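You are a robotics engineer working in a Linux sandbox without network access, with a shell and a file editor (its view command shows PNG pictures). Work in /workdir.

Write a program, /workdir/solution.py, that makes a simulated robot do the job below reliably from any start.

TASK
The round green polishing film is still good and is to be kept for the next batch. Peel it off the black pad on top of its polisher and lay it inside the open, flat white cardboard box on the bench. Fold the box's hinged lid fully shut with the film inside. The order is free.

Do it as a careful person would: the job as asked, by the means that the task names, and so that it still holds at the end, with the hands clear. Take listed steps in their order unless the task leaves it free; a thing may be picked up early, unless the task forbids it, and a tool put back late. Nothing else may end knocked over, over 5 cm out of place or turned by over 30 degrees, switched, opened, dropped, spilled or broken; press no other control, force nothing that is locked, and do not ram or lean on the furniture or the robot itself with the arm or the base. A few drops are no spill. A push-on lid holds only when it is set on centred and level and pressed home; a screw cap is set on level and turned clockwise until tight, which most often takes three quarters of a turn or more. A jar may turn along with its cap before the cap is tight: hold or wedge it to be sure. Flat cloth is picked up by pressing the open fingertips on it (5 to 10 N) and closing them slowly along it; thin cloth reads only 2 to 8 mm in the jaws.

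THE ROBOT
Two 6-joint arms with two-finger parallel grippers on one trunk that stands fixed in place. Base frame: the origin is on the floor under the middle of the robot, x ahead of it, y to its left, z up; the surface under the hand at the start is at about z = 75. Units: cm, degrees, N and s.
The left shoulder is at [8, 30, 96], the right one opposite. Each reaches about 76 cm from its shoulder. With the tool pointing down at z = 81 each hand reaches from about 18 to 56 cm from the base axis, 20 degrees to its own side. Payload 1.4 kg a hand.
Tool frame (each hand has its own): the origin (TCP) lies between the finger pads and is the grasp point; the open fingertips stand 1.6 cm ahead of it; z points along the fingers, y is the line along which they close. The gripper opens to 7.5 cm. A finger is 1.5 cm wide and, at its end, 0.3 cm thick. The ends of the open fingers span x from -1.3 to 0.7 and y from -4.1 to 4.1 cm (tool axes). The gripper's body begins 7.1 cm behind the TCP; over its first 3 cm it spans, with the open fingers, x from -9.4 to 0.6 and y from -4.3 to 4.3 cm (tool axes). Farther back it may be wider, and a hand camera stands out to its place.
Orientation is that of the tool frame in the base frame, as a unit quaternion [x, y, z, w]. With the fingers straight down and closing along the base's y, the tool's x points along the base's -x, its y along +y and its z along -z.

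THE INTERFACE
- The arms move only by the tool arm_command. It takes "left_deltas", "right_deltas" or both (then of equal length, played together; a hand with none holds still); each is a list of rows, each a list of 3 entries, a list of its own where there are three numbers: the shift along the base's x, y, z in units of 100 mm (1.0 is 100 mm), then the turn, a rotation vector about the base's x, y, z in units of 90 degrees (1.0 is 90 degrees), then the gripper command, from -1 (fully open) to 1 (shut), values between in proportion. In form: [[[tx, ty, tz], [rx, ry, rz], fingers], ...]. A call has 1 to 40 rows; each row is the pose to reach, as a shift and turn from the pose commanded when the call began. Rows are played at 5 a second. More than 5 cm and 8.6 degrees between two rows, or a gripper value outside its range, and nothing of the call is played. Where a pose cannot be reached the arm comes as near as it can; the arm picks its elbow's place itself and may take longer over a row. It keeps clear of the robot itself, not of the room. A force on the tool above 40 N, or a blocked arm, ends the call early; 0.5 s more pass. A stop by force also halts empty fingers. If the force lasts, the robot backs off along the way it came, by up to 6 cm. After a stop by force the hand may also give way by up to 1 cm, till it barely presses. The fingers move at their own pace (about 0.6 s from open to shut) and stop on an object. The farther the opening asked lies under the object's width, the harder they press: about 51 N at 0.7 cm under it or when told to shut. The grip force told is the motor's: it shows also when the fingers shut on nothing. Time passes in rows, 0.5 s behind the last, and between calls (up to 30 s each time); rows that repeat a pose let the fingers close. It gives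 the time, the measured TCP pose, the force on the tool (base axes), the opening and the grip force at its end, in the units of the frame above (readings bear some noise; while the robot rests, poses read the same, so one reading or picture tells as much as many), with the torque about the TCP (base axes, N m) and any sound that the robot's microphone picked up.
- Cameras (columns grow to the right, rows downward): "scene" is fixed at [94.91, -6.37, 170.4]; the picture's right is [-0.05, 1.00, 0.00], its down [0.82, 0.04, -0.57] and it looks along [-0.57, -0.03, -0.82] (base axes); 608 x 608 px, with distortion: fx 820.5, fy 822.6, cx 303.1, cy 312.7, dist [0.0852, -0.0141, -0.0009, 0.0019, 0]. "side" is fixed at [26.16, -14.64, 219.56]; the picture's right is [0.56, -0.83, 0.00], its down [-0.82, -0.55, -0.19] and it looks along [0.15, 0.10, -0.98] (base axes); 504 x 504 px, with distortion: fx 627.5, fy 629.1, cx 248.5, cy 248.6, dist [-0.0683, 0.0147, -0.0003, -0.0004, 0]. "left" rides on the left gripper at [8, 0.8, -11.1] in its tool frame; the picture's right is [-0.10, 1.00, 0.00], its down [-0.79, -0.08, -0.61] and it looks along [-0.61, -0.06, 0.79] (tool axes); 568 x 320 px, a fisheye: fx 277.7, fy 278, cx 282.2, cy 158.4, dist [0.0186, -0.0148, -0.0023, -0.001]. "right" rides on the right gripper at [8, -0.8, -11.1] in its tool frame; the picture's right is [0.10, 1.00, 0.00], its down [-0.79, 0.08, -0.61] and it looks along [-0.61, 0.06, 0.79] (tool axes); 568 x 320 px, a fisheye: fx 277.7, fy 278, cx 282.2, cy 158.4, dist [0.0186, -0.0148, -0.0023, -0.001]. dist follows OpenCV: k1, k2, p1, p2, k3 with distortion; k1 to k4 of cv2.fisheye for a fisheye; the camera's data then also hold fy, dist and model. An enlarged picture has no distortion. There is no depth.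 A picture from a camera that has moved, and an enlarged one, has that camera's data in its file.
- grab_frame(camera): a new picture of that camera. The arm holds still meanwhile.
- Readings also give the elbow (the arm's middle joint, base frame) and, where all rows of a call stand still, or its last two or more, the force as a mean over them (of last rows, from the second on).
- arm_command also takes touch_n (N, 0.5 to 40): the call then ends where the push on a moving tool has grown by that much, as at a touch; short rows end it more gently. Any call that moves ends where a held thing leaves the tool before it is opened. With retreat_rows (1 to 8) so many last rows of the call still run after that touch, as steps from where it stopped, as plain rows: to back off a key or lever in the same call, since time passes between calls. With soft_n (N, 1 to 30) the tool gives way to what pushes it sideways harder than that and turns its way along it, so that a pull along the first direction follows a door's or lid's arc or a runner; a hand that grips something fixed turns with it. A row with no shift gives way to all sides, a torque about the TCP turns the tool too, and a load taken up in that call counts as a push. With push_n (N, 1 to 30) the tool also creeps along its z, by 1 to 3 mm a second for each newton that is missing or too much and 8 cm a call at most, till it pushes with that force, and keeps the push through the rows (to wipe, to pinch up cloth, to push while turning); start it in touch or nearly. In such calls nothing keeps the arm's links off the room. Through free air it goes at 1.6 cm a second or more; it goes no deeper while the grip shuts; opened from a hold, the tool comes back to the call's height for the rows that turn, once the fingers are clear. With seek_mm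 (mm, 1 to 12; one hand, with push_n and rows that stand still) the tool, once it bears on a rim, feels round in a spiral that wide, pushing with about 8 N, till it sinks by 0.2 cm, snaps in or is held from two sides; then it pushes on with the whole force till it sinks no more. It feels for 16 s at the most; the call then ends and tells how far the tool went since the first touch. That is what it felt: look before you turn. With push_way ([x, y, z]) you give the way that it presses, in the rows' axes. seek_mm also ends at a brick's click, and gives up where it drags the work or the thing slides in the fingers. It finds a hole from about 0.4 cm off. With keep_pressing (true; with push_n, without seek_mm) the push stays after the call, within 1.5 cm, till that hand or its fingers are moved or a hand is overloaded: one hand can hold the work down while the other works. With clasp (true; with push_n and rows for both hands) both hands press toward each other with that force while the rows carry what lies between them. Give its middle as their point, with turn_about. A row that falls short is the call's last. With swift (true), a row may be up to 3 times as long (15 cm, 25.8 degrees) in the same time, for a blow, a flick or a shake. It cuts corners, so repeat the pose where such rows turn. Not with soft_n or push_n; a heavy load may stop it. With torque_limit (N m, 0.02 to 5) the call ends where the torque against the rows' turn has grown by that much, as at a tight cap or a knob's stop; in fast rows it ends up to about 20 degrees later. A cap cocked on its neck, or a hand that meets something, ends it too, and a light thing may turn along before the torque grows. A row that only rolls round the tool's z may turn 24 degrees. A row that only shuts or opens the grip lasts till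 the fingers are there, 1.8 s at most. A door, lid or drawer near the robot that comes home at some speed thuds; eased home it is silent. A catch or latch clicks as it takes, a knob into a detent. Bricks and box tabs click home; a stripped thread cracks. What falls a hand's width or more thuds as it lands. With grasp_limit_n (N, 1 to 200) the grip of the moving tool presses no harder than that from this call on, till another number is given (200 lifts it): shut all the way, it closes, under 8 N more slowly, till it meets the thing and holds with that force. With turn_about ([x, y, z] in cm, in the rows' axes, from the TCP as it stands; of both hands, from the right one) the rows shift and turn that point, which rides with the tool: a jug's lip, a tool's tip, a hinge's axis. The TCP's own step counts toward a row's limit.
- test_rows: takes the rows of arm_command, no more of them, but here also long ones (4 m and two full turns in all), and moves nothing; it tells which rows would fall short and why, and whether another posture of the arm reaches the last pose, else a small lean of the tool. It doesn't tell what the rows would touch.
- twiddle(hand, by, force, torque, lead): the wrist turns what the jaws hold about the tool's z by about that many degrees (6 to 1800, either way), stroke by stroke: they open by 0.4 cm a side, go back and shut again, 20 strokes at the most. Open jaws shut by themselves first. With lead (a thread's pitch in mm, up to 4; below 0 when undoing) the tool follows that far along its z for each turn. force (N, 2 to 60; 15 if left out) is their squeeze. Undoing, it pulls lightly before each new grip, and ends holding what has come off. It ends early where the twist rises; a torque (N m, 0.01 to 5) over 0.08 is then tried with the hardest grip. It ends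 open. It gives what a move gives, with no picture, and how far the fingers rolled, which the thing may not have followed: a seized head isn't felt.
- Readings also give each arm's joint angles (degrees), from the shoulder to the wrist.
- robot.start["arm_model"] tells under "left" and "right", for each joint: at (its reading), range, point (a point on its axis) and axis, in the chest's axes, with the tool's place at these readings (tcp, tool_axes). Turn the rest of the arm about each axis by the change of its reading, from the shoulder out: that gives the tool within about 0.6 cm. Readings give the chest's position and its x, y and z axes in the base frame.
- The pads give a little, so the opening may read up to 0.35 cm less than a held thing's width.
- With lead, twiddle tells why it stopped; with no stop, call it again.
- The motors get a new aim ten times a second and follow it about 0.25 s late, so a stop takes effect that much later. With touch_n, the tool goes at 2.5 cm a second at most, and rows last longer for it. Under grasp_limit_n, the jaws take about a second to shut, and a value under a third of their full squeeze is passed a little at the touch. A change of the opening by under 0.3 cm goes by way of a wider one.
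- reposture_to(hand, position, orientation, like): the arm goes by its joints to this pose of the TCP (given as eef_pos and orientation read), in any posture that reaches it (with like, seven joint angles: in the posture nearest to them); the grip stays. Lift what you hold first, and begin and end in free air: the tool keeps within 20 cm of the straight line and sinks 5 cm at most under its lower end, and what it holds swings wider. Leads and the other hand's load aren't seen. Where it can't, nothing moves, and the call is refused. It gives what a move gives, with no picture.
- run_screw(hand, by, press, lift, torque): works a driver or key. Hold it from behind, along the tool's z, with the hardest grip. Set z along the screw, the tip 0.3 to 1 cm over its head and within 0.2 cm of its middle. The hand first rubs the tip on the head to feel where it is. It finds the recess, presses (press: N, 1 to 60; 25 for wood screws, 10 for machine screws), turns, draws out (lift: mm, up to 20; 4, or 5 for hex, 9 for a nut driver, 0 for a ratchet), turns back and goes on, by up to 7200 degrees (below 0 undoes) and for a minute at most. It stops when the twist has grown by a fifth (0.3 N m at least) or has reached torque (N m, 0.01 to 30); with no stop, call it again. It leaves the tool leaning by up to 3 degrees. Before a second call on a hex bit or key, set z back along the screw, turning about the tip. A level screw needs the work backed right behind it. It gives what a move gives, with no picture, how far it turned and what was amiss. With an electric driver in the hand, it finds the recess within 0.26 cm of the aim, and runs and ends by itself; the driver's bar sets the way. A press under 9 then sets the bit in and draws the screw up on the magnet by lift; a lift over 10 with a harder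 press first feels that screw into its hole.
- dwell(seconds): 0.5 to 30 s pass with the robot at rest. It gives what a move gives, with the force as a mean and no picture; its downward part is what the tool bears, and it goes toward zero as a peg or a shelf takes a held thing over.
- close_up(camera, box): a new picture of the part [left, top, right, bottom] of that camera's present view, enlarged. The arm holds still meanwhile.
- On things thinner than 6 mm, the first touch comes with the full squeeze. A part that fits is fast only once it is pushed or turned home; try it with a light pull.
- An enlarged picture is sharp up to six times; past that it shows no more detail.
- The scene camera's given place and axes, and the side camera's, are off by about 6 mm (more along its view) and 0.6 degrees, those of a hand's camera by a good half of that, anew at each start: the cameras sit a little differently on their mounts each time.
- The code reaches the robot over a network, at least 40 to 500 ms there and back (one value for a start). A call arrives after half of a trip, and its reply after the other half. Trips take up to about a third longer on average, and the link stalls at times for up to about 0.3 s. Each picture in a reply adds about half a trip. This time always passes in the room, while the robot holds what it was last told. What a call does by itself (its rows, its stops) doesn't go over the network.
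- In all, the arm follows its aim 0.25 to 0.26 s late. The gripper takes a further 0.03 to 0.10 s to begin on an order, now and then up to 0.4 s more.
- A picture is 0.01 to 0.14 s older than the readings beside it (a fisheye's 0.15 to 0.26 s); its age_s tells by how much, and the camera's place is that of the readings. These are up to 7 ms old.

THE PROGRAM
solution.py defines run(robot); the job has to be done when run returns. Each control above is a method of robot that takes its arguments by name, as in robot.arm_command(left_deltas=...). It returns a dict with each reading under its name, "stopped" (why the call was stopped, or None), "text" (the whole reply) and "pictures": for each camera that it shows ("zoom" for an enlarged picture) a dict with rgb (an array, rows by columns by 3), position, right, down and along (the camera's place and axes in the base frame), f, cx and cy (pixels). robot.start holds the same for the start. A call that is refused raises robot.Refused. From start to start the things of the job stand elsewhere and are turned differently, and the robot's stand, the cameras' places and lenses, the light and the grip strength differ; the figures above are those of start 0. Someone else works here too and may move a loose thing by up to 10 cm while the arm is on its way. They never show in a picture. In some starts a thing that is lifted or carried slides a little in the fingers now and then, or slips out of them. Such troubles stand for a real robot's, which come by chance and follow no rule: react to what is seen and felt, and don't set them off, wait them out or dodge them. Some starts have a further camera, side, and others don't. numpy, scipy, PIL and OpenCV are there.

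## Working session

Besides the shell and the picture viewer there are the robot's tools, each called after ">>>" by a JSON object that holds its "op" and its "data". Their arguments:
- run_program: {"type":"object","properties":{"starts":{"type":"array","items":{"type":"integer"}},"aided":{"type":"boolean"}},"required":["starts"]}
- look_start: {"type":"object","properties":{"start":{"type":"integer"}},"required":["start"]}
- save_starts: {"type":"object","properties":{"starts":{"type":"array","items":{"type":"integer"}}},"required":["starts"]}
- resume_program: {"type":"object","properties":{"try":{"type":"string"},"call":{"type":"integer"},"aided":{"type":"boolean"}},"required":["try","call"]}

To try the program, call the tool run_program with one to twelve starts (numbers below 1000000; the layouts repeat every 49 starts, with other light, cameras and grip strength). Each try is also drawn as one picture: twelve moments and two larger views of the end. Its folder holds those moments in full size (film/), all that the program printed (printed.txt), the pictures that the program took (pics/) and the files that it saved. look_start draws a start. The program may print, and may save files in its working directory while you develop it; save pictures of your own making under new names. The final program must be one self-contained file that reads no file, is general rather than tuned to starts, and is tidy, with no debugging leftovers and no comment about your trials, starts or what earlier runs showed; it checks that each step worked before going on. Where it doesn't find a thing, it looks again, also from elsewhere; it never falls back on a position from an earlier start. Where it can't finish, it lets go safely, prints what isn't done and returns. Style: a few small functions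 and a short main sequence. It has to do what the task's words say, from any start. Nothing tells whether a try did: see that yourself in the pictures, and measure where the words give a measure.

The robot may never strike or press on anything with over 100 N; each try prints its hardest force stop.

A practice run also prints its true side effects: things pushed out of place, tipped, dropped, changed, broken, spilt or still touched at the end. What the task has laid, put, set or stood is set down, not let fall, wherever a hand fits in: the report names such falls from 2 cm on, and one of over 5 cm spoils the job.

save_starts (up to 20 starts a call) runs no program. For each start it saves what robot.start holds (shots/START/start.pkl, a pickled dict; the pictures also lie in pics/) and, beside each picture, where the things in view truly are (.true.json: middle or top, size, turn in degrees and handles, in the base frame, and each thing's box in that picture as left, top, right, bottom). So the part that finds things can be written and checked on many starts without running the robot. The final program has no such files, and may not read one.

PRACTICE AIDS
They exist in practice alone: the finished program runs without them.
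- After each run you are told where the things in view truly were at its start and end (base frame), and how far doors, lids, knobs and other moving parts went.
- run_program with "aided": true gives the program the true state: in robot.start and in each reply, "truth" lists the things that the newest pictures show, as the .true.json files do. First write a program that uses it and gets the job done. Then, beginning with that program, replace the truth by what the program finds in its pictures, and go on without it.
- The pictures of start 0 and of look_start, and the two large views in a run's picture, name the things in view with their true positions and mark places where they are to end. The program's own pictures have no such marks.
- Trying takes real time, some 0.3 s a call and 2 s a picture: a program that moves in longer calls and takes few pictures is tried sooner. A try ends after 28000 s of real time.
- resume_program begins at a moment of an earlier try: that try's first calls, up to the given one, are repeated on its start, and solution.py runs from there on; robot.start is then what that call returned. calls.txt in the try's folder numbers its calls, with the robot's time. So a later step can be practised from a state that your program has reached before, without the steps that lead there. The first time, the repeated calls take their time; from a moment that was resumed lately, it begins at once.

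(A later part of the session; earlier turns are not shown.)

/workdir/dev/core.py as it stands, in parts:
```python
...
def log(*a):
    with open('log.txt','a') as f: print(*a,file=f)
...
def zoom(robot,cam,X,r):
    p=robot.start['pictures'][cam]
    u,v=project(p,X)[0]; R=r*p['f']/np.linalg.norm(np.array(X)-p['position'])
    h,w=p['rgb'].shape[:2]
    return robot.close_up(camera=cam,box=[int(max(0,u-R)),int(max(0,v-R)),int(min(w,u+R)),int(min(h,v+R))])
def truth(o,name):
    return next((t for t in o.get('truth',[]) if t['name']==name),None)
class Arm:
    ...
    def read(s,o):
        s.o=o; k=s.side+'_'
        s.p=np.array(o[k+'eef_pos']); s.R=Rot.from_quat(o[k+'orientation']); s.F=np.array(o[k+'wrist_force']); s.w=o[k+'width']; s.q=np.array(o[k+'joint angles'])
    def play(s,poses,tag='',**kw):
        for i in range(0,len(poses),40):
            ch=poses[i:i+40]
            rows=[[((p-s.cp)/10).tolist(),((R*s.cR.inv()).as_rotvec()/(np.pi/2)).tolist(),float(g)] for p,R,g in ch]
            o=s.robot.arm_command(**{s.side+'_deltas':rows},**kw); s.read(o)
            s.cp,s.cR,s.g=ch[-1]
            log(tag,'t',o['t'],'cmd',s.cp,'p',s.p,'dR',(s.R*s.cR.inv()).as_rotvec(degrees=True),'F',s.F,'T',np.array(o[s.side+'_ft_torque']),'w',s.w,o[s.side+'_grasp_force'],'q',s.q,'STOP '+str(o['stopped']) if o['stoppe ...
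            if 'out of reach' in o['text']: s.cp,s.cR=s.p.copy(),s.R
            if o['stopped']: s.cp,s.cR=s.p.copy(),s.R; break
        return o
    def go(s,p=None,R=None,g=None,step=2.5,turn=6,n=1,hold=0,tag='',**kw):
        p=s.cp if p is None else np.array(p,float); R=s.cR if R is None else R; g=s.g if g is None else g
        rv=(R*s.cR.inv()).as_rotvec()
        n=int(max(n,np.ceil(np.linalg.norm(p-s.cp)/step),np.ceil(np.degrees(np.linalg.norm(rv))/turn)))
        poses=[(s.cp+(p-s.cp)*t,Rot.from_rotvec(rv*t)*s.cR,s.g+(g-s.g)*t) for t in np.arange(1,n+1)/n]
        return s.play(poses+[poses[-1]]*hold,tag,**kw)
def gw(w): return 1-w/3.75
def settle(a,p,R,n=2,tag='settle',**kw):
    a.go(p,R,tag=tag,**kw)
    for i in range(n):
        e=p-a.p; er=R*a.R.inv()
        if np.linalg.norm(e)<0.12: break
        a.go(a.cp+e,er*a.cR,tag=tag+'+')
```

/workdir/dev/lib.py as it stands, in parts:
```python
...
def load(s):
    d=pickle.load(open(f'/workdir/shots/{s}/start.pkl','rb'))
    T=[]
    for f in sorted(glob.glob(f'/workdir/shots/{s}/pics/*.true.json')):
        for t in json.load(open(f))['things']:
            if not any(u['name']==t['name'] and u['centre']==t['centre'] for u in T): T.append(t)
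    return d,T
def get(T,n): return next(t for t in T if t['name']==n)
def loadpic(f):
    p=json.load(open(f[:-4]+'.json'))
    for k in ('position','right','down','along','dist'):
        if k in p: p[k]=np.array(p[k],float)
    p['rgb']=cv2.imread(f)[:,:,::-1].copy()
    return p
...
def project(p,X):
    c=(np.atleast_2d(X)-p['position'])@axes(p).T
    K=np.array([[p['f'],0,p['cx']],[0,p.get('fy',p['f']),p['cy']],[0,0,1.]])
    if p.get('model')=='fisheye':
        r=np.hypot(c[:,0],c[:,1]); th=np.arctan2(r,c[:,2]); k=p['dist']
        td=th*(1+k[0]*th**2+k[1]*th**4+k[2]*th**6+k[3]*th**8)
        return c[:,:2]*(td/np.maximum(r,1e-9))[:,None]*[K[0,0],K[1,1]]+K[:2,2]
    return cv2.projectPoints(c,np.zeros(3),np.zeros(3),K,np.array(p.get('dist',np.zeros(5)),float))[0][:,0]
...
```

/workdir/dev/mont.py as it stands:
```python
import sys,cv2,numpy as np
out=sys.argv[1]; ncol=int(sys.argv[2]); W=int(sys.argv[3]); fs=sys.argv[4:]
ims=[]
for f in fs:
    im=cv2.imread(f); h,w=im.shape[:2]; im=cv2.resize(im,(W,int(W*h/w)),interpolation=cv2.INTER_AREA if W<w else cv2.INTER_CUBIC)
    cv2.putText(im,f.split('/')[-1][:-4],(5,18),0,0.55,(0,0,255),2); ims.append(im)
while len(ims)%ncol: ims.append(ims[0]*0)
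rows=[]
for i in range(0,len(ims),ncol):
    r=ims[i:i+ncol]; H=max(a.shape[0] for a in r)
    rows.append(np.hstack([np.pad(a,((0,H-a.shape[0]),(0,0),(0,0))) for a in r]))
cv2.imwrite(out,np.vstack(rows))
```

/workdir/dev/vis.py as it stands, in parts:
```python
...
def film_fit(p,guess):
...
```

```bash
cd /workdir/dev; cat > plan.py <<'E'
import numpy as np, pickle, os
from scipy.spatial.transform import Rotation as Rot
from lib import load,get
def tool(yaw,tilt,roll=0):
    return (Rot.from_euler('z',yaw,degrees=True)*Rot.from_euler('y',180-tilt,degrees=True)*Rot.from_euler('z',roll,degrees=True))
def ik(side,p,R):
    """returns dict of joint values (deg) + stretch"""
    M=R.as_matrix(); W=p-M@[4.42,0,16.6]-[6,30*side,96]
    q1=np.arctan2(W[1],W[0]); M=Rot.from_euler('z',-q1).as_matrix()@M
    z=M[:,2]; q5=np.arcsin(z[1]); ph=np.arctan2(z[0],-z[2])
    a=np.hypot(W[0],W[1])-2-7.41*np.sin(ph); b=W[2]+7.41*np.cos(ph); D=np.hypot(a,b)
    c=np.clip((D*D-26.4**2-25.22**2)/(2*26.4*25.22),-1,1); e=np.arccos(c)
    up=np.arctan2(b,a)+np.arctan2(25.22*np.sin(e),26.4+25.22*np.cos(e))
    x0=np.array([-np.cos(ph),0,-np.sin(ph)]); q6=np.arctan2(np.cross(x0,M[:,0])@z,x0@M[:,0])
    q2=90-np.degrees(up); q3=np.degrees(e)+13.76; q4=180-np.degrees(ph)-q2-q3
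    return np.array([np.degrees(q1),q2,q3,q4,np.degrees(q5),np.degrees(q6),D])
def margin(q): # degrees-like margin
    return min((51.6-q[6])*5,88-abs(q[3]),88-abs(q[4]),118-abs(q[5]),175-q[2],q[1]+88,118-q[1])
def hand(w,side):
    P=[];tag=[]
    def box(x,y,z,t,st=1.0):
        g=np.stack(np.meshgrid(*[np.linspace(a,b,int(abs(b-a)/st)+2) for a,b in (x,y,z)]),-1).reshape(-1,3); P.append(g);tag.extend([t]*len(g))
    box((-9.4,.6),(-4.3,4.3),(-7.1,-9.5),'body',1.5); box((-7.3,-1.5),(-2.9,2.9),(-10,-24),'motor',2); box((7.2,10.2),(side*.8-1.3,side*.8+1.3),(-10.4,-13.4),'cam')
    box((-1.5,7.5),(side*.6-.5,side*.6+.5),(-11.5,-12.7),'stalk')
    for s in(1,-1):
        for z in np.arange(1.6,-7.1,-0.86):
            t=min(1,(1.6-z)/6.6); x0=np.interp(z,[-7,-5.5,-4,1.6],[-8.3,-8.3,-4.6,-.8])
            box((x0,.6),(s*w/2,s*(w/2+.3+2.3*t)),(z,z),'tip' if z>-1.5 else 'finger')
    return np.vstack(P),np.array(tag)
def seg(P,a,b):
    a=np.array(a,float);b=np.array(b,float);t=np.clip((P-a)@(b-a)/((b-a)@(b-a)),0,1);return np.linalg.norm(P-a-t[:,None]*(b-a),axis=1)
def cyl(P,c,r,z):
    a=np.hypot(P[:,0]-c[0],P[:,1]-c[1])-r;b=P[:,2]-z
    return np.minimum(np.maximum(a,b),0)+np.hypot(np.maximum(a,0),np.maximum(b,0))
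def bx(P,c,h):
    d=abs(P-c)-h; return np.minimum(d.max(1),0)+np.linalg.norm(np.maximum(d,0),axis=1)
def env(P):
    """P in polisher frame (film centre origin, z absolute)"""
    D={}
    posts=[(-10.2,-9.6),(-10,9.2),(8.6,-9.8),(8.8,9)]
    D['post']=np.min([np.minimum(cyl(P,c,1.7,103),cyl(P,c,1.3,107.3)) for c in posts],0)
    D['lever']=np.min([seg(P,(-10.2,-9.6,104),(-9.7,-14.3,105.1))-.9,seg(P,(-10,9.2,104),(-11.4,13.6,105.1))-.9]+[seg(P,(*c,102.7),(c[0]*.78,c[1]*.78,102.7))-.45 for c in posts],0)
    slope=(P[:,0]+12.7)*-.91+(P[:,2]-94)*.43
    D['body']=np.maximum(bx(P,[-3.5,-.2,86.75],[14.7,11.9,11.75]),np.minimum(slope,-12.7-P[:,0]))
    D['platen']=np.minimum(cyl(P,(0,0),7.4,101.3),cyl(P,(-.7,-.3),9.1,99.8))
    D['bottle']=cyl(P,(-15.5,18.6),2.8,91); D['tub']=bx(P,[-20.8,-31.6,80],[6.5,8,5])
    return D
def layouts():
    if os.path.exists('layouts.pkl'): return pickle.load(open('layouts.pkl','rb'))
    L=[]
    for s in range(49):
        d,T=load(s); f=get(T,'polishing film'); c=np.array(f['centre']); k=np.array(f['corners'][0])-c
        b=get(T,'lapping film box'); lid=get(T,'film box lid'); h=np.array(lid['pivot'])-b['centre']
        L.append(dict(film=c,yaw=np.round(np.degrees(np.arctan2(k[1],k[0]))/5)*5,box=np.array(b['centre']),hinge=np.degrees(np.arctan2(h[1],h[0])),byaw=b['yaw']))
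    pickle.dump(L,open('layouts.pkl','wb')); return L
def clear(l,side,p,R,w,skip=()):
    H,tag=hand(w,side); k=~np.isin(tag,skip); H,tag=H[k],tag[k]
    P=Rot.from_euler('z',-l['yaw'],degrees=True).apply(R.apply(H)+p-l['film']*[1,1,0]); D=env(P)
    n=min(D,key=lambda n:D[n].min()); return round(D[n].min(),1),n,str(tag[D[n].argmin()])
def U(y): return np.array([np.cos(np.radians(y)),np.sin(np.radians(y)),0])
E
cat > t6.py <<'E'
from plan import *
np.set_printoptions(precision=1,suppress=True)
print(ik(-1,np.array([67.59,-7.81,104.9]),Rot.from_rotvec([-.25,-.59,-.09],degrees=True)*tool(12,62)))
seen=set()
for s,l in enumerate(layouts()):
    key=tuple(l['film'])
    if key in seen: continue
    seen.add(key); side=1 if l['film'][1]>0 else -1
    d=l['film'][:2]-[6,30*side]; bear=np.degrees(np.arctan2(d[1],d[0]))
    print(s,l['film'],l['yaw'],'r %.1f bear-yaw %.0f'%(np.hypot(*d),bear-l['yaw']))
    if np.hypot(*d)<69: continue
    for dy in (0,0.3,0.6):
        yaw=l['yaw']+dy*(bear-l['yaw']); u=U(yaw); out=[]
        for tilt,r in ((64,2.5),):
            R=tool(yaw,tilt); p=l['film']-r*u+[0,0,1.5]-R.apply([.5,0,1.6]); m=margin(ik(side,p,R))
            R=tool(yaw,tilt+4); p=l['film']-(r-.5)*u-R.apply([.5,0,1.6])
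            out.append(('drag',round(m),clear(l,side,p,R,0,['tip'])))
        for roll in (90,-90):
            R=tool(yaw,72,roll); p=l['film']-9.8*u+[0,0,.5]
            out.append((roll,round(margin(ik(side,p,R))),clear(l,side,p,R,2.5,['tip'])))
        print('   ',dy,str(out).replace('np.float64',''))
E
python3 t6.py
```

```text
[21.8 49.6 38.4 29.8 -8.9  4.3 50.4]
0 [ 71.8  -6.9 101.9] 0.0 r 69.7 bear-yaw 19
    0 [('drag', 1, ((1.8), 'platen', 'finger')), (90, 20, ((1.8), 'body', 'finger')), (-90, 40, ((1.8), 'body', 'finger'))]
    0.3 [('drag', 5, ((1.8), 'platen', 'finger')), (90, 23, ((1.4), 'post', 'finger')), (-90, 37, ((1.8), 'body', 'finger'))]
    0.6 [('drag', 7, ((1.8), 'post', 'body')), (90, 26, ((0.6), 'post', 'finger')), (-90, 34, ((1.8), 'body', 'finger'))]
1 [ 66.8   8.1 101.9] 0.0 r 64.6 bear-yaw -20
5 [ 71.8   3.1 101.9] 0.0 r 71.1 bear-yaw -22
    0 [('drag', -7, ((1.8), 'platen', 'finger')), (90, 36, ((1.8), 'body', 'finger')), (-90, 18, ((1.8), 'body', 'finger'))]
    0.3 [('drag', -2, ((1.8), 'platen', 'finger')), (90, 38, ((1.8), 'body', 'finger')), (-90, 22, ((1.4), 'post', 'finger'))]
    0.6 [('drag', 1, ((1.0), 'post', 'body')), (90, 34, ((1.8), 'body', 'finger')), (-90, 25, ((0.1), 'post', 'finger'))]
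7 [ 61.8   3.1 101.9] 0.0 r 61.9 bear-yaw -26
9 [ 66.8 -11.9 101.9] 0.0 r 63.4 bear-yaw 17
10 [ 62.8  31.7 101.9] 45.0 r 56.8 bear-yaw -43
15 [ 71.8  -1.9 101.9] 0.0 r 71.5 bear-yaw 23
    0 [('drag', -10, ((1.8), 'platen', 'finger')), (90, 18, ((1.8), 'body', 'finger')), (-90, 32, ((1.8), 'body', 'finger'))]
    0.3 [('drag', -5, ((1.8), 'platen', 'finger')), (90, 22, ((1.2), 'post', 'finger')), (-90, 38, ((1.8), 'body', 'finger'))]
    0.6 [('drag', -2, ((1.3), 'post', 'body')), (90, 25, ((0.1), 'post', 'finger')), (-90, 34, ((1.8), 'body', 'finger'))]
16 [ 76.9  24.6 101.9] 45.0 r 71.1 bear-yaw -49
    0 [('drag', -41, ((1.8), 'platen', 'finger')), (90, -28, ((1.8), 'body', 'finger')), (-90, -8, ((1.8), 'body', 'finger'))]
    0.3 [('drag', -19, ((0.8), 'post', 'body')), (90, 11, ((1.8), 'body', 'finger')), (-90, 9, ((-0.1), 'post', 'finger'))]
    0.6 [('drag', -5, ((-0.4), 'post', 'body')), (90, 40, ((0.8), 'post', 'finger')), (-90, 20, ((-1.5), 'post', 'finger'))]
17 [ 66.8  -6.9 101.9] 0.0 r 65.0 bear-yaw 21
19 [ 74.1 -27.4 101.9] -45.0 r 68.1 bear-yaw 47
21 [ 66.8  -1.9 101.9] 0.0 r 67.0 bear-yaw 25
22 [ 60.  -48.6 101.9] -45.0 r 57.1 bear-yaw 26
23 [ 66.8   3.1 101.9] 0.0 r 66.5 bear-yaw -24
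24 [ 76.9  17.6 101.9] 45.0 r 72.0 bear-yaw -55
    0 [('drag', -56, ((1.8), 'platen', 'finger')), (90, -49, ((1.8), 'body', 'finger')), (-90, -19, ((1.8), 'body', 'finger'))]
    0.3 [('drag', -28, ((0.4), 'post', 'body')), (90, -2, ((1.8), 'body', 'finger')), (-90, 6, ((-0.3), 'post', 'finger'))]
    0.6 [('drag', -11, ((-0.1), 'body', 'cam')), (90, 32, ((-0.0), 'post', 'finger')), (-90, 18, ((-1.4), 'post', 'finger'))]
32 [ 71.8  13.1 101.9] 0.0 r 67.9 bear-yaw -14
44 [ 71.8 -16.9 101.9] 0.0 r 67.1 bear-yaw 11
46 [ 76.9  31.7 101.9] 45.0 r 70.9 bear-yaw -44
    0 [('drag', -31, ((1.8), 'platen', 'finger')), (90, -11, ((1.8), 'body', 'finger')), (-90, 0, ((1.8), 'body', 'finger'))]
    0.3 [('drag', -14, ((1.1), 'post', 'body')), (90, 20, ((1.8), 'body', 'finger')), (-90, 13, ((0.2), 'post', 'finger'))]
    0.6 [('drag', -3, ((-0.5), 'post', 'body')), (90, 39, ((1.5), 'post', 'finger')), (-90, 21, ((-1.6), 'post', 'finger'))]
48 [ 61.8  -6.9 101.9] 0.0 r 60.4 bear-yaw 22
```

```bash
cd /workdir/dev; cat > t7.py <<'E'
from plan import *
import itertools,functools,plan
plan.hand=functools.lru_cache(None)(plan.hand)
L=layouts()
def cl(l,side,p,R,w,keys=('post','lever','body','platen')):
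    H,tag=plan.hand(w,side); k=tag!='tip'; H=H[k]
    P=Rot.from_euler('z',-l['yaw'],degrees=True).apply(R.apply(H)+p-l['film']*[1,1,0]); D=env(P)
    return min(D['post'].min(),D['lever'].min()),min(D['body'].min(),D['platen'].min())
for s in (46,16,24,19,15):
    l=L[s]; side=1 if l['film'][1]>0 else -1
    d=l['film'][:2]-[6,30*side]; bear=np.degrees(np.arctan2(d[1],d[0])); print('start',s,'bear-yaw',bear-l['yaw'])
    for face in (0,-90*side):
      if abs(bear-l['yaw']-face)>60: continue
      res=[]
      for al,dh,tilt,roll in itertools.product((-15,0,15),(-30,-20,-10,0,10,20,30),(60,66,72),(90,-90)):
        a=l['yaw']+face+al; R=tool(a+dh,tilt,roll); p=l['film']-10*U(a)+[0,0,.5]; m=margin(ik(side,p,R))
        if m>4: c=cl(l,side,p,R,2.5); res.append((round(c[0],1),round(c[1],1),round(m),al,dh,tilt,roll))
      print(' face',face,'grasp',str(sorted(res)[::-1][:5]).replace('np.float64',''))
      res=[]
      for lat,h,tilt,roll in itertools.product((-4,-2,0,2,4),range(-50,51,10),(55,60,65,70),(-90,-60,-30,0,30,60,90)):
        a=l['yaw']+face; R=tool(a+h,tilt,roll); e=np.sqrt(6.0**2-lat**2)
        p=l['film']-(e-4.0)*U(a)+lat*U(a+90)-R.apply([0,0,1.8])+[0,0,.4]; m=margin(ik(side,p+[0,0,1.5],R))
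        if m>2:
            R=tool(a+h,tilt+3,roll); c=np.min([cl(l,side,p-t*U(a),R,0) for t in (0,2,4)],0); res.append((round(c[0],1),round(c[1],1),round(m),lat,h,tilt,roll))
      print('        drag',str(sorted(res)[::-1][:6]).replace('np.float64',''))
E
time python3 t7.py
```

```text
start 46 bear-yaw -43.626457469408116
 face 0 grasp [((4.4), (1.8), 10, -15, 10, 72, 90), ((4.3), (1.8), 7, 0, -10, 72, 90), ((4.0), (2.4), 7, -15, 0, 60, 90), ((4.0), (2.1), 17, -15, 0, 66, 90), ((4.0), (1.8), 25, -15, 0, 72, 90)]
        drag [((0.5), (1.1), 2, 2, -20, 65, 90), ((0.3), (1.4), 3, -2, -50, 60, 90), ((0.2), (1.1), 7, 0, -30, 65, 90), ((0.2), (1.1), 7, -2, -40, 65, 90), ((0.1), (1.4), 5, 2, -30, 60, 90), ((0.0), (1.4), 6, 0, -40, 60, 90)]
 face -90 grasp [((2.9), (2.2), 11, 15, 0, 66, -90), ((2.9), (1.9), 19, 15, 0, 72, -90), ((2.2), (2.1), 5, -15, 30, 66, 90), ((2.2), (1.9), 10, -15, 30, 72, 90), ((2.0), (2.5), 15, 15, 10, 60, -90)]
        drag [((0.6), (0.9), 4, 2, 30, 70, 30), ((0.5), (1.1), 11, -2, 30, 65, -90), ((0.4), (0.4), 2, 2, 40, 70, 0), ((0.2), (1.1), 4, -4, 20, 65, -90), ((0.1), (1.4), 4, 0, 40, 60, -90), ((0.1), (0.9), 7, 0, 20, 70, 30)]
start 16 bear-yaw -49.3554446085414
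 face 0 grasp [((4.0), (1.8), 12, -15, 0, 72, 90), ((3.5), (1.8), 8, 0, -20, 72, 90), ((2.8), (2.4), 9, -15, -10, 60, 90), ((2.7), (2.1), 18, -15, -10, 66, 90), ((2.7), (1.8), 26, -15, -10, 72, 90)]
        drag [((0.0), (1.1), 7, -2, -50, 65, 90), ((-0.2), (1.1), 6, 2, -30, 65, 90), ((-0.2), (0.7), 14, 2, -30, 70, 90), ((-0.4), (1.1), 9, 0, -40, 65, 90), ((-0.4), (0.7), 7, 0, -30, 70, 90), ((-0.6), (1.4), 7, 0, -50, 60, 90)]
 face -90 grasp [((4.2), (1.9), 15, 15, -10, 72, -90), ((4.1), (2.2), 7, 15, -10, 66, -90), ((3.5), (1.9), 7, -15, 20, 72, 90), ((3.4), (2.3), 5, 0, 10, 66, -90), ((3.4), (2.0), 13, 0, 10, 72, -90)]
        drag [((1.5), (0.9), 2, 2, 20, 70, 30), ((1.4), (1.6), 3, 0, 20, 70, 0), ((1.4), (0.6), 3, 2, 0, 70, 90), ((1.0), (0.9), 3, 0, 10, 70, 30), ((0.9), (0.6), 2, 4, 10, 70, 90), ((0.6), (0.9), 6, 2, 30, 70, 30)]
start 24 bear-yaw -54.92036459321474
 face 0 grasp [((2.7), (1.8), 11, -15, -10, 72, 90), ((1.7), (2.4), 7, -15, -20, 60, 90), ((1.3), (2.4), 17, -15, -30, 60, 90), ((1.3), (2.1), 16, -15, -20, 66, 90), ((1.3), (1.8), 24, -15, -20, 72, 90)]
        drag [((-0.2), (0.7), 3, 2, -30, 70, 90), ((-0.7), (0.6), 9, 0, -50, 70, 60), ((-0.7), (0.6), 7, 0, -40, 70, 90), ((-0.8), (1.4), 6, 2, -50, 60, 90), ((-0.8), (1.3), 6, 4, -50, 60, -60), ((-0.8), (1.1), 8, 0, -50, 65, 90)]
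 face -90 grasp [((4.2), (1.9), 23, 15, -10, 72, -90), ((4.1), (2.6), 6, 15, -10, 60, -90), ((4.1), (2.2), 15, 15, -10, 66, -90), ((3.8), (1.9), 8, 15, -20, 72, -90), ((3.7), (2.1), 6, 0, 0, 72, -90)]
        drag [((1.4), (1.6), 3, 0, 20, 70, 0), ((1.4), (0.6), 6, 2, 0, 70, 90), ((1.0), (0.9), 4, 0, 10, 70, 30), ((0.9), (0.6), 4, 4, 10, 70, 90), ((0.6), (0.9), 3, 2, 30, 70, 30), ((0.6), (0.6), 4, 0, 20, 70, -60)]
start 19 bear-yaw 47.186442122403484
 face 0 grasp [((4.7), (1.8), 13, 15, -10, 72, -90), ((4.5), (1.8), 26, 0, 20, 72, -90), ((4.4), (2.1), 4, 15, -10, 66, -90), ((4.3), (2.4), 12, 15, 0, 60, -90), ((4.3), (2.1), 21, 15, 0, 66, -90)]
        drag [((1.9), (0.6), 5, 4, 30, 70, 30), ((1.5), (1.3), 3, 4, 50, 60, -90), ((1.2), (0.9), 10, 2, 20, 70, 30), ((1.2), (0.1), 10, 2, 30, 70, 0), ((0.9), (1.7), 4, 2, 50, 55, -90), ((0.9), (1.4), 6, 0, 30, 60, -90)]
 face 90 grasp [((3.7), (1.9), 23, -15, 10, 72, 90), ((3.6), (2.5), 6, -15, 10, 60, 90), ((3.6), (2.2), 15, -15, 10, 66, 90), ((3.1), (1.9), 21, 0, -10, 72, 90), ((3.1), (1.9), 5, -15, 20, 72, 90)]
        drag [((3.0), (1.6), 6, -2, -20, 70, 0), ((2.9), (0.3), 2, -4, -30, 70, 0), ((2.8), (0.9), 6, -2, -10, 70, -30), ((2.7), (1.6), 5, 0, -10, 70, 0), ((2.3), (1.3), 5, -2, -20, 65, -30), ((2.3), (0.9), 8, -4, -30, 70, -30)]
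start 15 bear-yaw 23.12498613927433
 face 0 grasp [((4.7), (1.8), 38, 15, -10, 72, -90), ((4.5), (1.8), 32, 0, 20, 72, -90), ((4.4), (2.1), 36, 15, -10, 66, -90), ((4.4), (2.1), 10, -15, 10, 66, 90), ((4.4), (1.8), 14, -15, 10, 72, 90)]
        drag [((2.5), (1.2), 5, 2, 20, 70, 0), ((2.5), (0.9), 6, 0, 10, 70, -30), ((2.4), (1.6), 7, 0, 10, 70, 0), ((2.4), (0.9), 7, 2, 10, 70, 30), ((2.0), (1.6), 5, -2, 0, 70, 0), ((1.9), (0.9), 2, 2, 0, 70, 30)]
real	0m35.549s
user	0m33.470s
sys	0m0.165s
```

```bash
cd /workdir/dev; cat > t8.py <<'E'
exec(open('t7.py').read().split('for s in')[0])
for s in (46,16,24,19,15,0,48,10):
    l=L[s]; side=1 if l['film'][1]>0 else -1
    d=l['film'][:2]-[6,30*side]; bear=np.degrees(np.arctan2(d[1],d[0])); print('start',s,'bear-yaw %.0f'%(bear-l['yaw']))
    for r0 in (3.5,4.3):
      res=[]
      for face in (0,-90*side):
        if abs(bear-l['yaw']-face)>60: continue
        for al,dh,tilt,roll in itertools.product((-15,0,15),(-30,-20,-10,0,10,20,30),(55,60,65,70),(90,-90,0)):
          a=l['yaw']+face+al; R=tool(a+dh,tilt,roll); p=l['film']-r0*U(a)-R.apply([0,0,1.8])+[0,0,.4]; m=margin(ik(side,p+[0,0,1.5],R))
          if m>2:
            R=tool(a+dh,tilt+3,roll); c=np.min([cl(l,side,p-t*U(a),R,0) for t in (0,2)],0); res.append((round(c[0],1),round(c[1],1),round(m),face,al,dh,tilt,roll))
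      print('   ',r0,str(sorted(res)[::-1][:4]).replace('np.float64','').replace('((','(').replace('), (',', ').replace(' ',''))
E
time python3 t8.py
```

```text
start 46 bear-yaw -44
    3.5 [(1.8,1.6),3,-90,0,20,70,0,1.2,1.4),2,0,0,-30,60,90,1.0,1.4),7,-90,15,20,60,-90,0.8,1.6),6,0,0,-20,70,0)]
    4.3 [(2.1,1.6),4,-90,0,20,70,0,1.7,1.7),3,-90,15,0,70,0,1.6,1.6),3,0,-15,-10,60,90,1.5,1.5),9,-90,15,20,60,-90)]
start 16 bear-yaw -49
    3.5 [(1.8,1.6),8,-90,0,20,70,0,1.7,1.6),7,-90,15,0,70,0,1.3,1.7),2,-90,15,20,55,-90,1.0,1.4),12,-90,15,20,60,-90)]
    4.3 [(2.1,1.6),10,-90,0,20,70,0,1.8,1.8),5,-90,15,20,55,-90,1.7,1.7),9,-90,15,0,70,0,1.5,1.5),15,-90,15,20,60,-90)]
start 24 bear-yaw -55
    3.5 [(2.2,0.7),5,-90,-15,10,70,90,1.8,1.6),8,-90,0,20,70,0,1.7,1.6),8,-90,15,0,70,0,1.3,1.7),2,-90,15,20,55,-90)]
    4.3 [(3.8,1.6),4,-90,-15,30,70,0,3.6,1.6),4,-90,0,10,70,0,3.3,1.6),2,-90,15,-10,70,0,2.8,1.0),4,-90,-15,10,70,90)]
start 19 bear-yaw 47
    3.5 [(2.9,1.6),11,90,15,-30,70,0,2.8,1.6),5,0,-15,30,70,0,2.7,1.6),9,90,0,-10,70,0,2.7,1.6),3,0,0,10,70,0)]
    4.3 [(3.2,1.9),2,90,15,-30,65,0,3.1,1.6),6,0,-15,30,70,0,3.0,1.6),12,90,15,-30,70,0,2.8,1.6),4,0,0,10,70,0)]
start 15 bear-yaw 23
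    3.5 [(3.9,1.6),5,0,15,-20,70,0,3.8,1.6),7,0,0,0,70,0,3.6,1.6),8,0,-15,20,70,0,2.8,1.9),3,0,-15,30,65,0)]
    4.3 [(4.0,1.7),10,0,0,0,70,0,4.0,1.6),8,0,15,-20,70,0,3.7,1.6),10,0,-15,20,70,0,3.2,1.9),6,0,-15,30,65,0)]
start 0 bear-yaw 19
    3.5 [(3.9,1.9),7,0,15,-20,65,0,3.9,1.6),16,0,15,-20,70,0,3.8,1.6),18,0,0,0,70,0,3.7,1.9),9,0,0,0,65,0)]
    4.3 [(4.0,1.7),21,0,0,0,70,0,4.0,1.6),20,0,15,-20,70,0,3.9,1.9),12,0,0,0,65,0,3.9,1.9),10,0,15,-20,65,0)]
start 48 bear-yaw 22
    3.5 [(3.9,2.2),33,0,15,-20,60,0,3.9,1.9),44,0,15,-20,65,0,3.9,1.6),53,0,15,-20,70,0,3.8,2.5),23,0,15,-20,55,0)]
    4.3 [(4.0,1.7),57,0,0,0,70,0,4.0,1.6),53,0,15,-20,70,0,3.9,2.2),38,0,0,0,60,0,3.9,1.9),49,0,0,0,65,0)]
start 10 bear-yaw -43
    3.5 [(3.9,2.2),27,0,15,-20,60,0,3.9,1.9),36,0,15,-20,65,0,3.9,1.6),38,0,15,-20,70,0,3.8,2.5),17,0,15,-20,55,0)]
    4.3 [(4.3,1.6),26,-90,15,-20,70,0,4.2,1.9),22,-90,15,-20,65,0,4.1,2.5),7,-90,15,-20,55,0,4.1,2.2),15,-90,15,-20,60,0)]
real	0m21.130s
user	0m19.651s
sys	0m0.138s
```

```bash
cd /workdir/dev; python3 - <<'E'
s=open('core.py').read()
s=s.replace("""'F',s.F,'T',np.array(o[s.side+'_ft_torque']),'w',s.w,o[s.side+'_grasp_force'],'q',s.q,""","""'w',s.w,""")
open('core.py','w').write(s)
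E
cat >> core.py <<'E'
def U(y): return np.array([np.cos(np.radians(y)),np.sin(np.radians(y)),0])
def tf(o):
    t=truth(o,'polishing film'); return t and (t['centre'],t['corners'])
E
cat > e3.py <<'E'
def run(robot):
    c=np.array(truth(robot.start,'polishing film')['centre'])
    a=Arm(robot,'right'); yaw=5; u=U(yaw)
    def shot(X,r=14):
        p=robot.grab_frame(camera='right')['pictures']['right']; o=zoom(robot,'scene',X,r); log('   film',tf(o)); return p
    a.go(a.cp+[0,0,12],tag='up')
    a.go([48,-14,114],tool(yaw,45),g=1,tag='look')
    R=tool(yaw,66); tip=c-1.8*u
    p=tip-R.apply([0.5,0,1.6])+[0,0,.7]
    a.go(p-6*u+[0,0,6],R,tag='pre')
    a.go(p+[0,0,1.5],R,tag='above')
    a.go(p+[0,0,-1.2],step=0.3,tag='down')
    a.go(a.cp-5*u,step=0.3,tag='drag')
    a.go(a.cp+[0,0,4]+.8*u,step=0.5,tag='lift')
    R=tool(yaw,70,-90)
    a.go(c-15*u+[0,0,8],tool(yaw,60,0),tag='back')
    a.go(c-15*u+[0,0,5],R,g=gw(2.6),tag='roll'); p=shot(c-4*u)
    f=film_fit(p,c-4*u); log(f); f=f[0]
    t=f-6.0*u+[0,0,.3]
    settle(a,t-3.5*u+[0,0,.6],R,tag='pregrasp'); p=shot(c-6*u); log(film_fit(p,f))
    settle(a,t,R,tag='in',step=0.6); shot(c-6*u)
    a.go(g=1,n=5,hold=4,tag='close'); shot(c-6*u)
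    a.go(a.cp+[0,0,3],step=0.5,tag='lift'); shot(c-6*u)
    a.go(a.cp+[0,0,6]-6*u,step=1,tag='lift'); shot(a.p+4*u)
    a.go([45,-14,108],tool(yaw,70,-90),step=1.5,tag='move'); shot(a.p+4*u)
    a.go([45,-14,104],tool(yaw,45,-90),step=1.5,tag='move'); shot(a.p+4*u)
E
cat core.py vis.py e3.py > ../solution.py
```

```text
(no output)
```

>>> {"op": "run_program", "data": {"starts": [2], "aided": true}}

```text
start 2: the program ran to its end; ended at 42 s after 36 calls; force stops 0; side effects: film green is still touched; picture: runs/007_start2/film.png
truly, at the start (base frame, cm): polishing film middle [71.8, -6.9, 101.9]; lapping film box middle [41.7, -11.3, 75.7], turned 95.0 degrees; film box lid middle [30.7, -12.3, 82.3], turned to 125.0 degrees (shut 0.0, open 125.0); waste water tub middle [51.0, -38.5, 80.0], turned -90.0 degrees; mains switch middle [53.4, 33.4, 78.5], turned to 12.0 degrees (shut -12.0, open 12.0); short-tailed cable coil middle [37.4, 42.3, 76.1], turned -90.0 degrees; mains switch middle [53.9, -15.2, 78.5], turned to 12.0 degrees (shut -12.0, open 12.0); mode key middle [55.4, 47.4, 87.0], slid to -0.0 (shut 0.0, open 0.1); start key middle [55.9, -12.5, 87.0], slid to -0.0 (shut 0.0, open 0.1); masking tape roll middle [59.4, 22.3, 76.0], turned -60.0 degrees; bottle cap middle [56.3, 11.7, 90.2], turned -70.0 degrees; front right clamp lever middle [59.7, 32.4, 104.3], turned to 112.0 degrees (shut 0.0, open 115.0); water bottle middle [56.3, 11.7, 82.8], turned -70.0 degrees; clear key middle [55.9, -10.3, 87.0], slid to -0.0 (shut 0.0, open 0.1); cable tail middle [52.1, 50.4, 77.2]; jog key middle [56.0, -8.0, 87.0], slid to -0.0 (shut 0.0, open 0.1)
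truly, at the end (base frame, cm): polishing film middle [48.9, -13.8, 100.3]; lapping film box middle [41.7, -11.3, 75.7], turned 95.0 degrees; film box lid middle [30.7, -12.3, 82.3], turned to 125.0 degrees (shut 0.0, open 125.0); front right clamp lever middle [61.9, -17.9, 104.3], turned to 0.0 degrees (shut 0.0, open 115.0); mains switch middle [53.4, 33.4, 78.5], turned to 12.0 degrees (shut -12.0, open 12.0); short-tailed cable coil middle [37.4, 42.3, 76.1], turned -90.0 degrees; start key middle [55.9, -12.5, 87.0], slid to -0.0 (shut 0.0, open 0.1); clear key middle [55.9, -10.3, 87.0], slid to -0.0 (shut 0.0, open 0.1); jog key middle [56.0, -8.0, 87.0], slid to -0.0 (shut 0.0, open 0.1); down key middle [56.0, -5.8, 87.0], slid to -0.0 (shut 0.0, open 0.1); up key middle [56.0, -3.5, 87.0], slid to -0.0 (shut 0.0, open 0.1); mode key middle [55.4, 47.4, 87.0], slid to -0.0 (shut 0.0, open 0.1); mode key middle [56.1, -1.3, 87.0], slid to -0.0 (shut 0.0, open 0.1); front left clamp lever middle [61.4, 3.6, 104.3], turned to 0.0 degrees (shut 0.0, open 115.0); masking tape roll middle [59.4, 22.3, 76.0], turned -60.0 degrees; bottle cap middle [56.3, 11.7, 90.2], turned -70.0 degrees
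truly, parts that move: film box lid turns from 0 (shut) to 125 (open) degrees: 125 at the start, 125 to 125 on the way, 125 at the end; mains switch turns from -12 (shut) to 12 (open) degrees: 12 at the start, 12 to 12 on the way, 12 at the end; mains switch turns from -12 (shut) to 12 (open) degrees: 12 at the start, 12 to 12 on the way, 12 at the end; mode key slides from 0 (shut) to 1 (open) mm: -0 at the start, -0 to -0 on the way, -0 at the end; start key slides from 0 (shut) to 1 (open) mm: -0 at the start, -0 to -0 on the way, -0 at the end; front right clamp lever turns from 0 (shut) to 115 (open) degrees: 112 at the start, 0 to 112 on the way, 0 at the end; clear key slides from 0 (shut) to 1 (open) mm: -0 at the start, -0 to -0 on the way, -0 at the end; jog key slides from 0 (shut) to 1 (open) mm: -0 at the start, -0 to -0 on the way, -0 at the end
```

```bash
cd /workdir; r=runs/007_start2; cut -c1-210 $r/log.txt; z=($r/pics/*zoom.png); h=($r/pics/*right.png); python3 dev/mont.py dev/m.png 4 400 ${z[@]:0:8} ${h[1]} ${h[3]} ${h[4]} ${h[8]}
```

```text
up t 1.6 cmd [ 39.74 -30.12 100.43] p [ 39.69 -30.23 100.45] dR [ 0.    0.   -0.23] w 7.51  
look t 4.3 cmd [ 48. -14. 114.] p [ 47.86 -14.08 113.97] dR [0.04 0.5  0.24] w 0.03  
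pre t 6.3 cmd [ 62.78  -7.69 109.71] p [ 62.4   -7.95 109.67] dR [ 0.48  0.61 -0.3 ] w 0.03  
above t 7.5 cmd [ 68.75  -7.17 105.21] p [ 68.7   -7.11 105.75] dR [ 0.69 -0.78 -0.33] w 0.03  
down t 10.1 cmd [ 68.75  -7.17 102.51] p [ 69.11  -6.93 103.87] dR [ 1.26 -1.99 -0.28] w 0.03  
drag t 14.1 cmd [ 63.77  -7.6  102.51] p [ 64.69  -7.57 103.87] dR [ 1.2  -2.82 -0.34] w 0.03  
lift t 16.5 cmd [ 64.57  -7.53 106.51] p [ 64.54  -7.66 107.03] dR [ 0.21 -0.64 -0.23] w 0.03  
back t 17.9 cmd [ 56.86  -8.21 109.9 ] p [ 57.31  -8.13 109.67] dR [-0.19 -0.07 -0.08] w 0.03  
roll t 22.2 cmd [ 56.86  -8.21 106.9 ] p [ 57.05  -8.29 106.22] dR [-0.08  0.46 -0.39] w 2.63  
   film ([68.3, -7.8, 101.9], [[73.7, -10.9, 101.9], [71.4, -2.3, 101.9], [62.8, -4.6, 101.8], [65.1, -13.2, 101.9]])
(array([ 68.98,  -7.63, 102.11]), array([ 1.65, -1.55]), np.float64(0.3122442734852726))
pregrasp t 23.6 cmd [ 59.51  -8.46 103.01] p [ 59.17  -8.43 103.33] dR [ 0.22 -0.34 -0.21] w 2.63  
pregrasp+ t 24.4 cmd [ 59.86  -8.48 102.69] p [ 59.56  -8.48 102.82] dR [ 0.43 -0.03 -0.01] w 2.63  
pregrasp+ t 25.2 cmd [ 59.81  -8.46 102.88] p [ 59.55  -8.49 102.87] dR [0.22 0.31 0.21] w 2.63  
   film ([68.3, -7.8, 101.9], [[73.7, -10.9, 101.9], [71.4, -2.3, 101.9], [62.8, -4.6, 101.8], [65.1, -13.2, 101.9]])
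(array([ 69.21,  -7.83, 102.01]), array([ 1.45, -1.78]), np.float64(0.3766551880558109))
in t 27.4 cmd [ 63.    -8.15 102.41] p [ 62.71  -8.15 102.79] dR [ 0.36 -0.56 -0.11] w 2.63  
in+ t 28.2 cmd [ 63.29  -8.15 102.03] p [ 63.02  -8.07 102.51] dR [ 0.46 -0.79 -0.3 ] w 2.63  
in+ t 29.0 cmd [ 63.27  -8.23 101.93] p [ 63.15  -8.17 102.39] dR [ 0.47 -0.56 -0.24] w 2.63  
   film ([68.3, -7.8, 101.9], [[73.7, -10.9, 101.9], [71.4, -2.3, 101.9], [62.8, -4.6, 101.8], [65.1, -13.2, 101.9]])
close t 32.1 cmd [ 63.27  -8.23 101.93] p [ 63.41  -8.09 103.27] dR [ 1.07 -2.22 -0.27] w 0.13  
   film ([68.7, -7.6, 102.2], [[74.2, -10.7, 102.4], [71.9, -2.1, 102.0], [64.2, -3.2, 102.1], [65.6, -13.1, 102.5]])
lift t 34.2 cmd [ 63.27  -8.23 104.93] p [ 63.33  -8.17 103.74] dR [-0.37  0.69 -0.1 ] w 0.13  
   film ([68.6, -7.6, 102.3], [[74.1, -10.7, 102.3], [71.6, -2.1, 101.9], [64.0, -3.2, 102.1], [65.5, -13.1, 102.8]])
lift t 36.9 cmd [ 57.3   -8.75 110.93] p [ 57.73  -8.62 110.68] dR [ 0.27 -0.16  0.32] w 0.13  
   film ([62.9, -8.2, 108.4], [[67.7, -12.4, 108.5], [66.9, -3.8, 106.2], [58.4, -3.9, 109.0], [58.8, -12.8, 109.9]])
move t 39.7 cmd [ 45. -14. 108.] p [ 45.21 -14.04 107.86] dR [-0.24  0.34 -0.01] w 0.13  
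   film ([50.4, -13.8, 105.8], [[55.1, -18.0, 105.8], [53.0, -8.4, 103.6], [45.9, -9.4, 106.3], [46.2, -18.3, 107.2]])
move t 41.5 cmd [ 45. -14. 104.] p [ 45.01 -14.   104.18] dR [ 0.04 -0.58  0.27] w 0.13  
   film ([48.9, -13.8, 100.3], [[53.2, -18.1, 98.5], [50.5, -8.5, 97.1], [45.0, -9.3, 102.5], [47.0, -19.1, 102.9]])
```

View /workdir/dev/m.png

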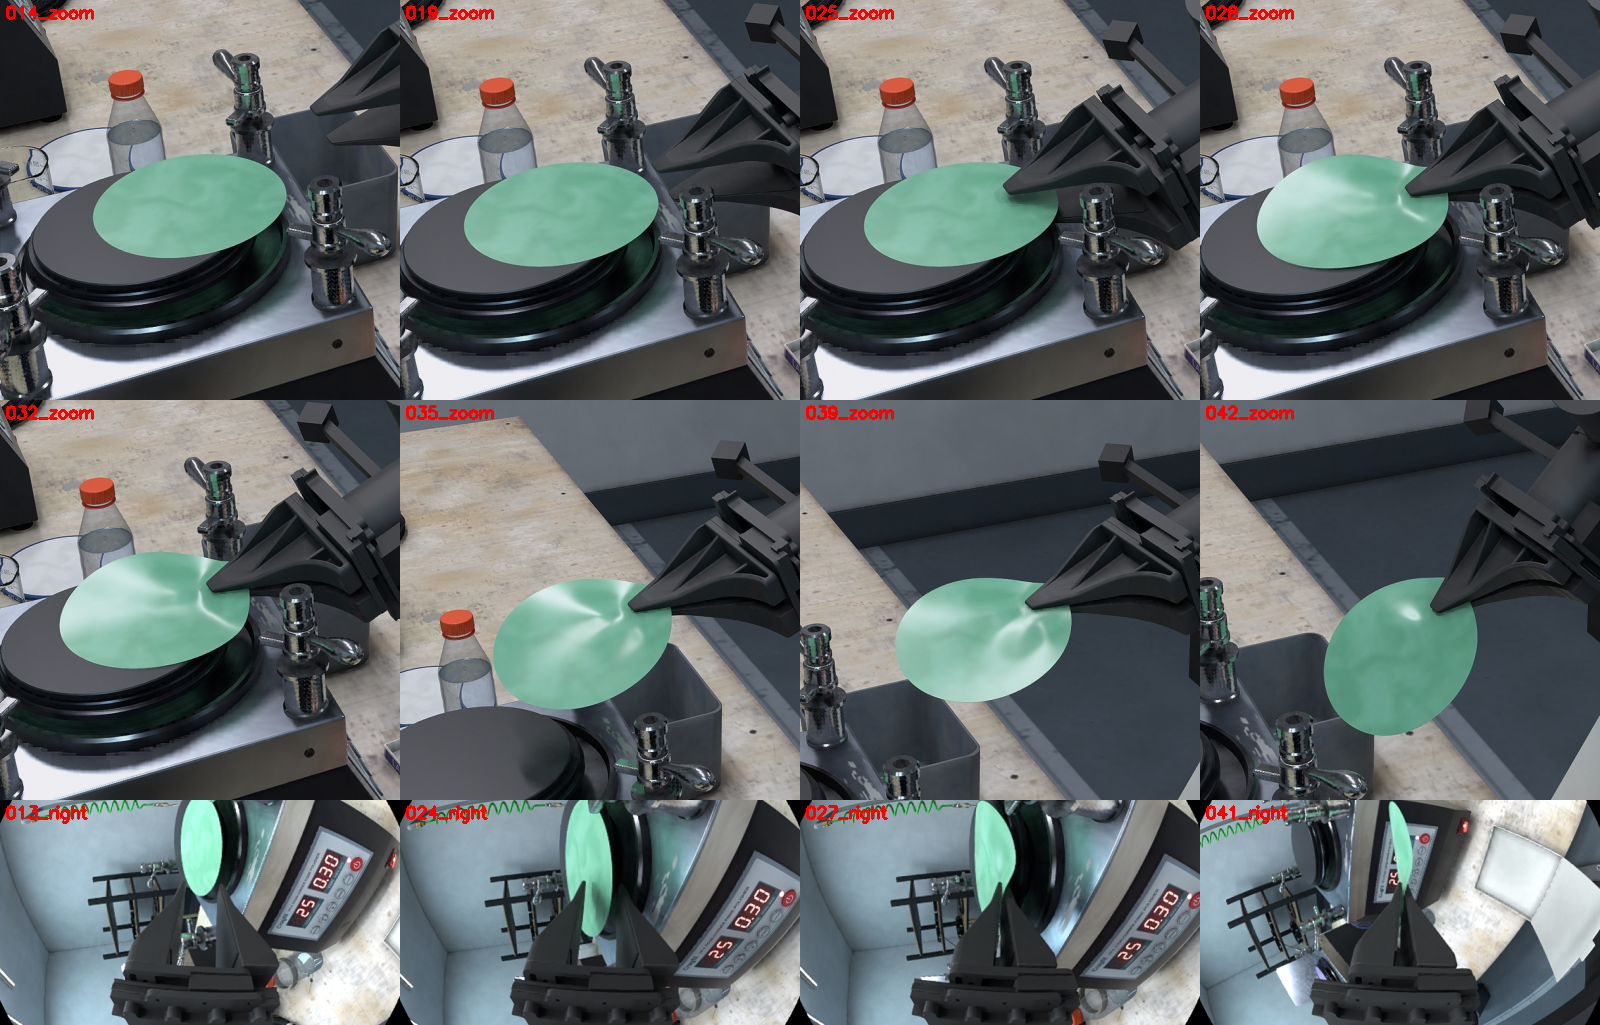

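```bash
cd /workdir/dev; cat > t9.py <<'E'
from lib import *
ims=[]
for s in range(49):
    d,T=load(s); p=d['pictures']['scene']; b=np.array(get(T,'lapping film box')['centre']); l=np.array(get(T,'film box lid')['centre'])
    u,v=project(p,(b+l)/2)[0]; R=17*p['f']/np.linalg.norm(b-p['position'])
    M=np.array([[95/R,0,95-u*95/R],[0,95/R,95-v*95/R]]); im=cv2.warpAffine(p['rgb'][:,:,::-1],M,(190,190),flags=cv2.INTER_LINEAR)
    cv2.putText(im,str(s),(3,15),0,0.5,(0,0,255),2); ims.append(im)
ims.append(ims[0]*0)
cv2.imwrite('m.png',np.vstack([np.hstack(ims[i:i+10]) for i in range(0,50,10)]))
E
python3 t9.py
```

```text
(no output)
```

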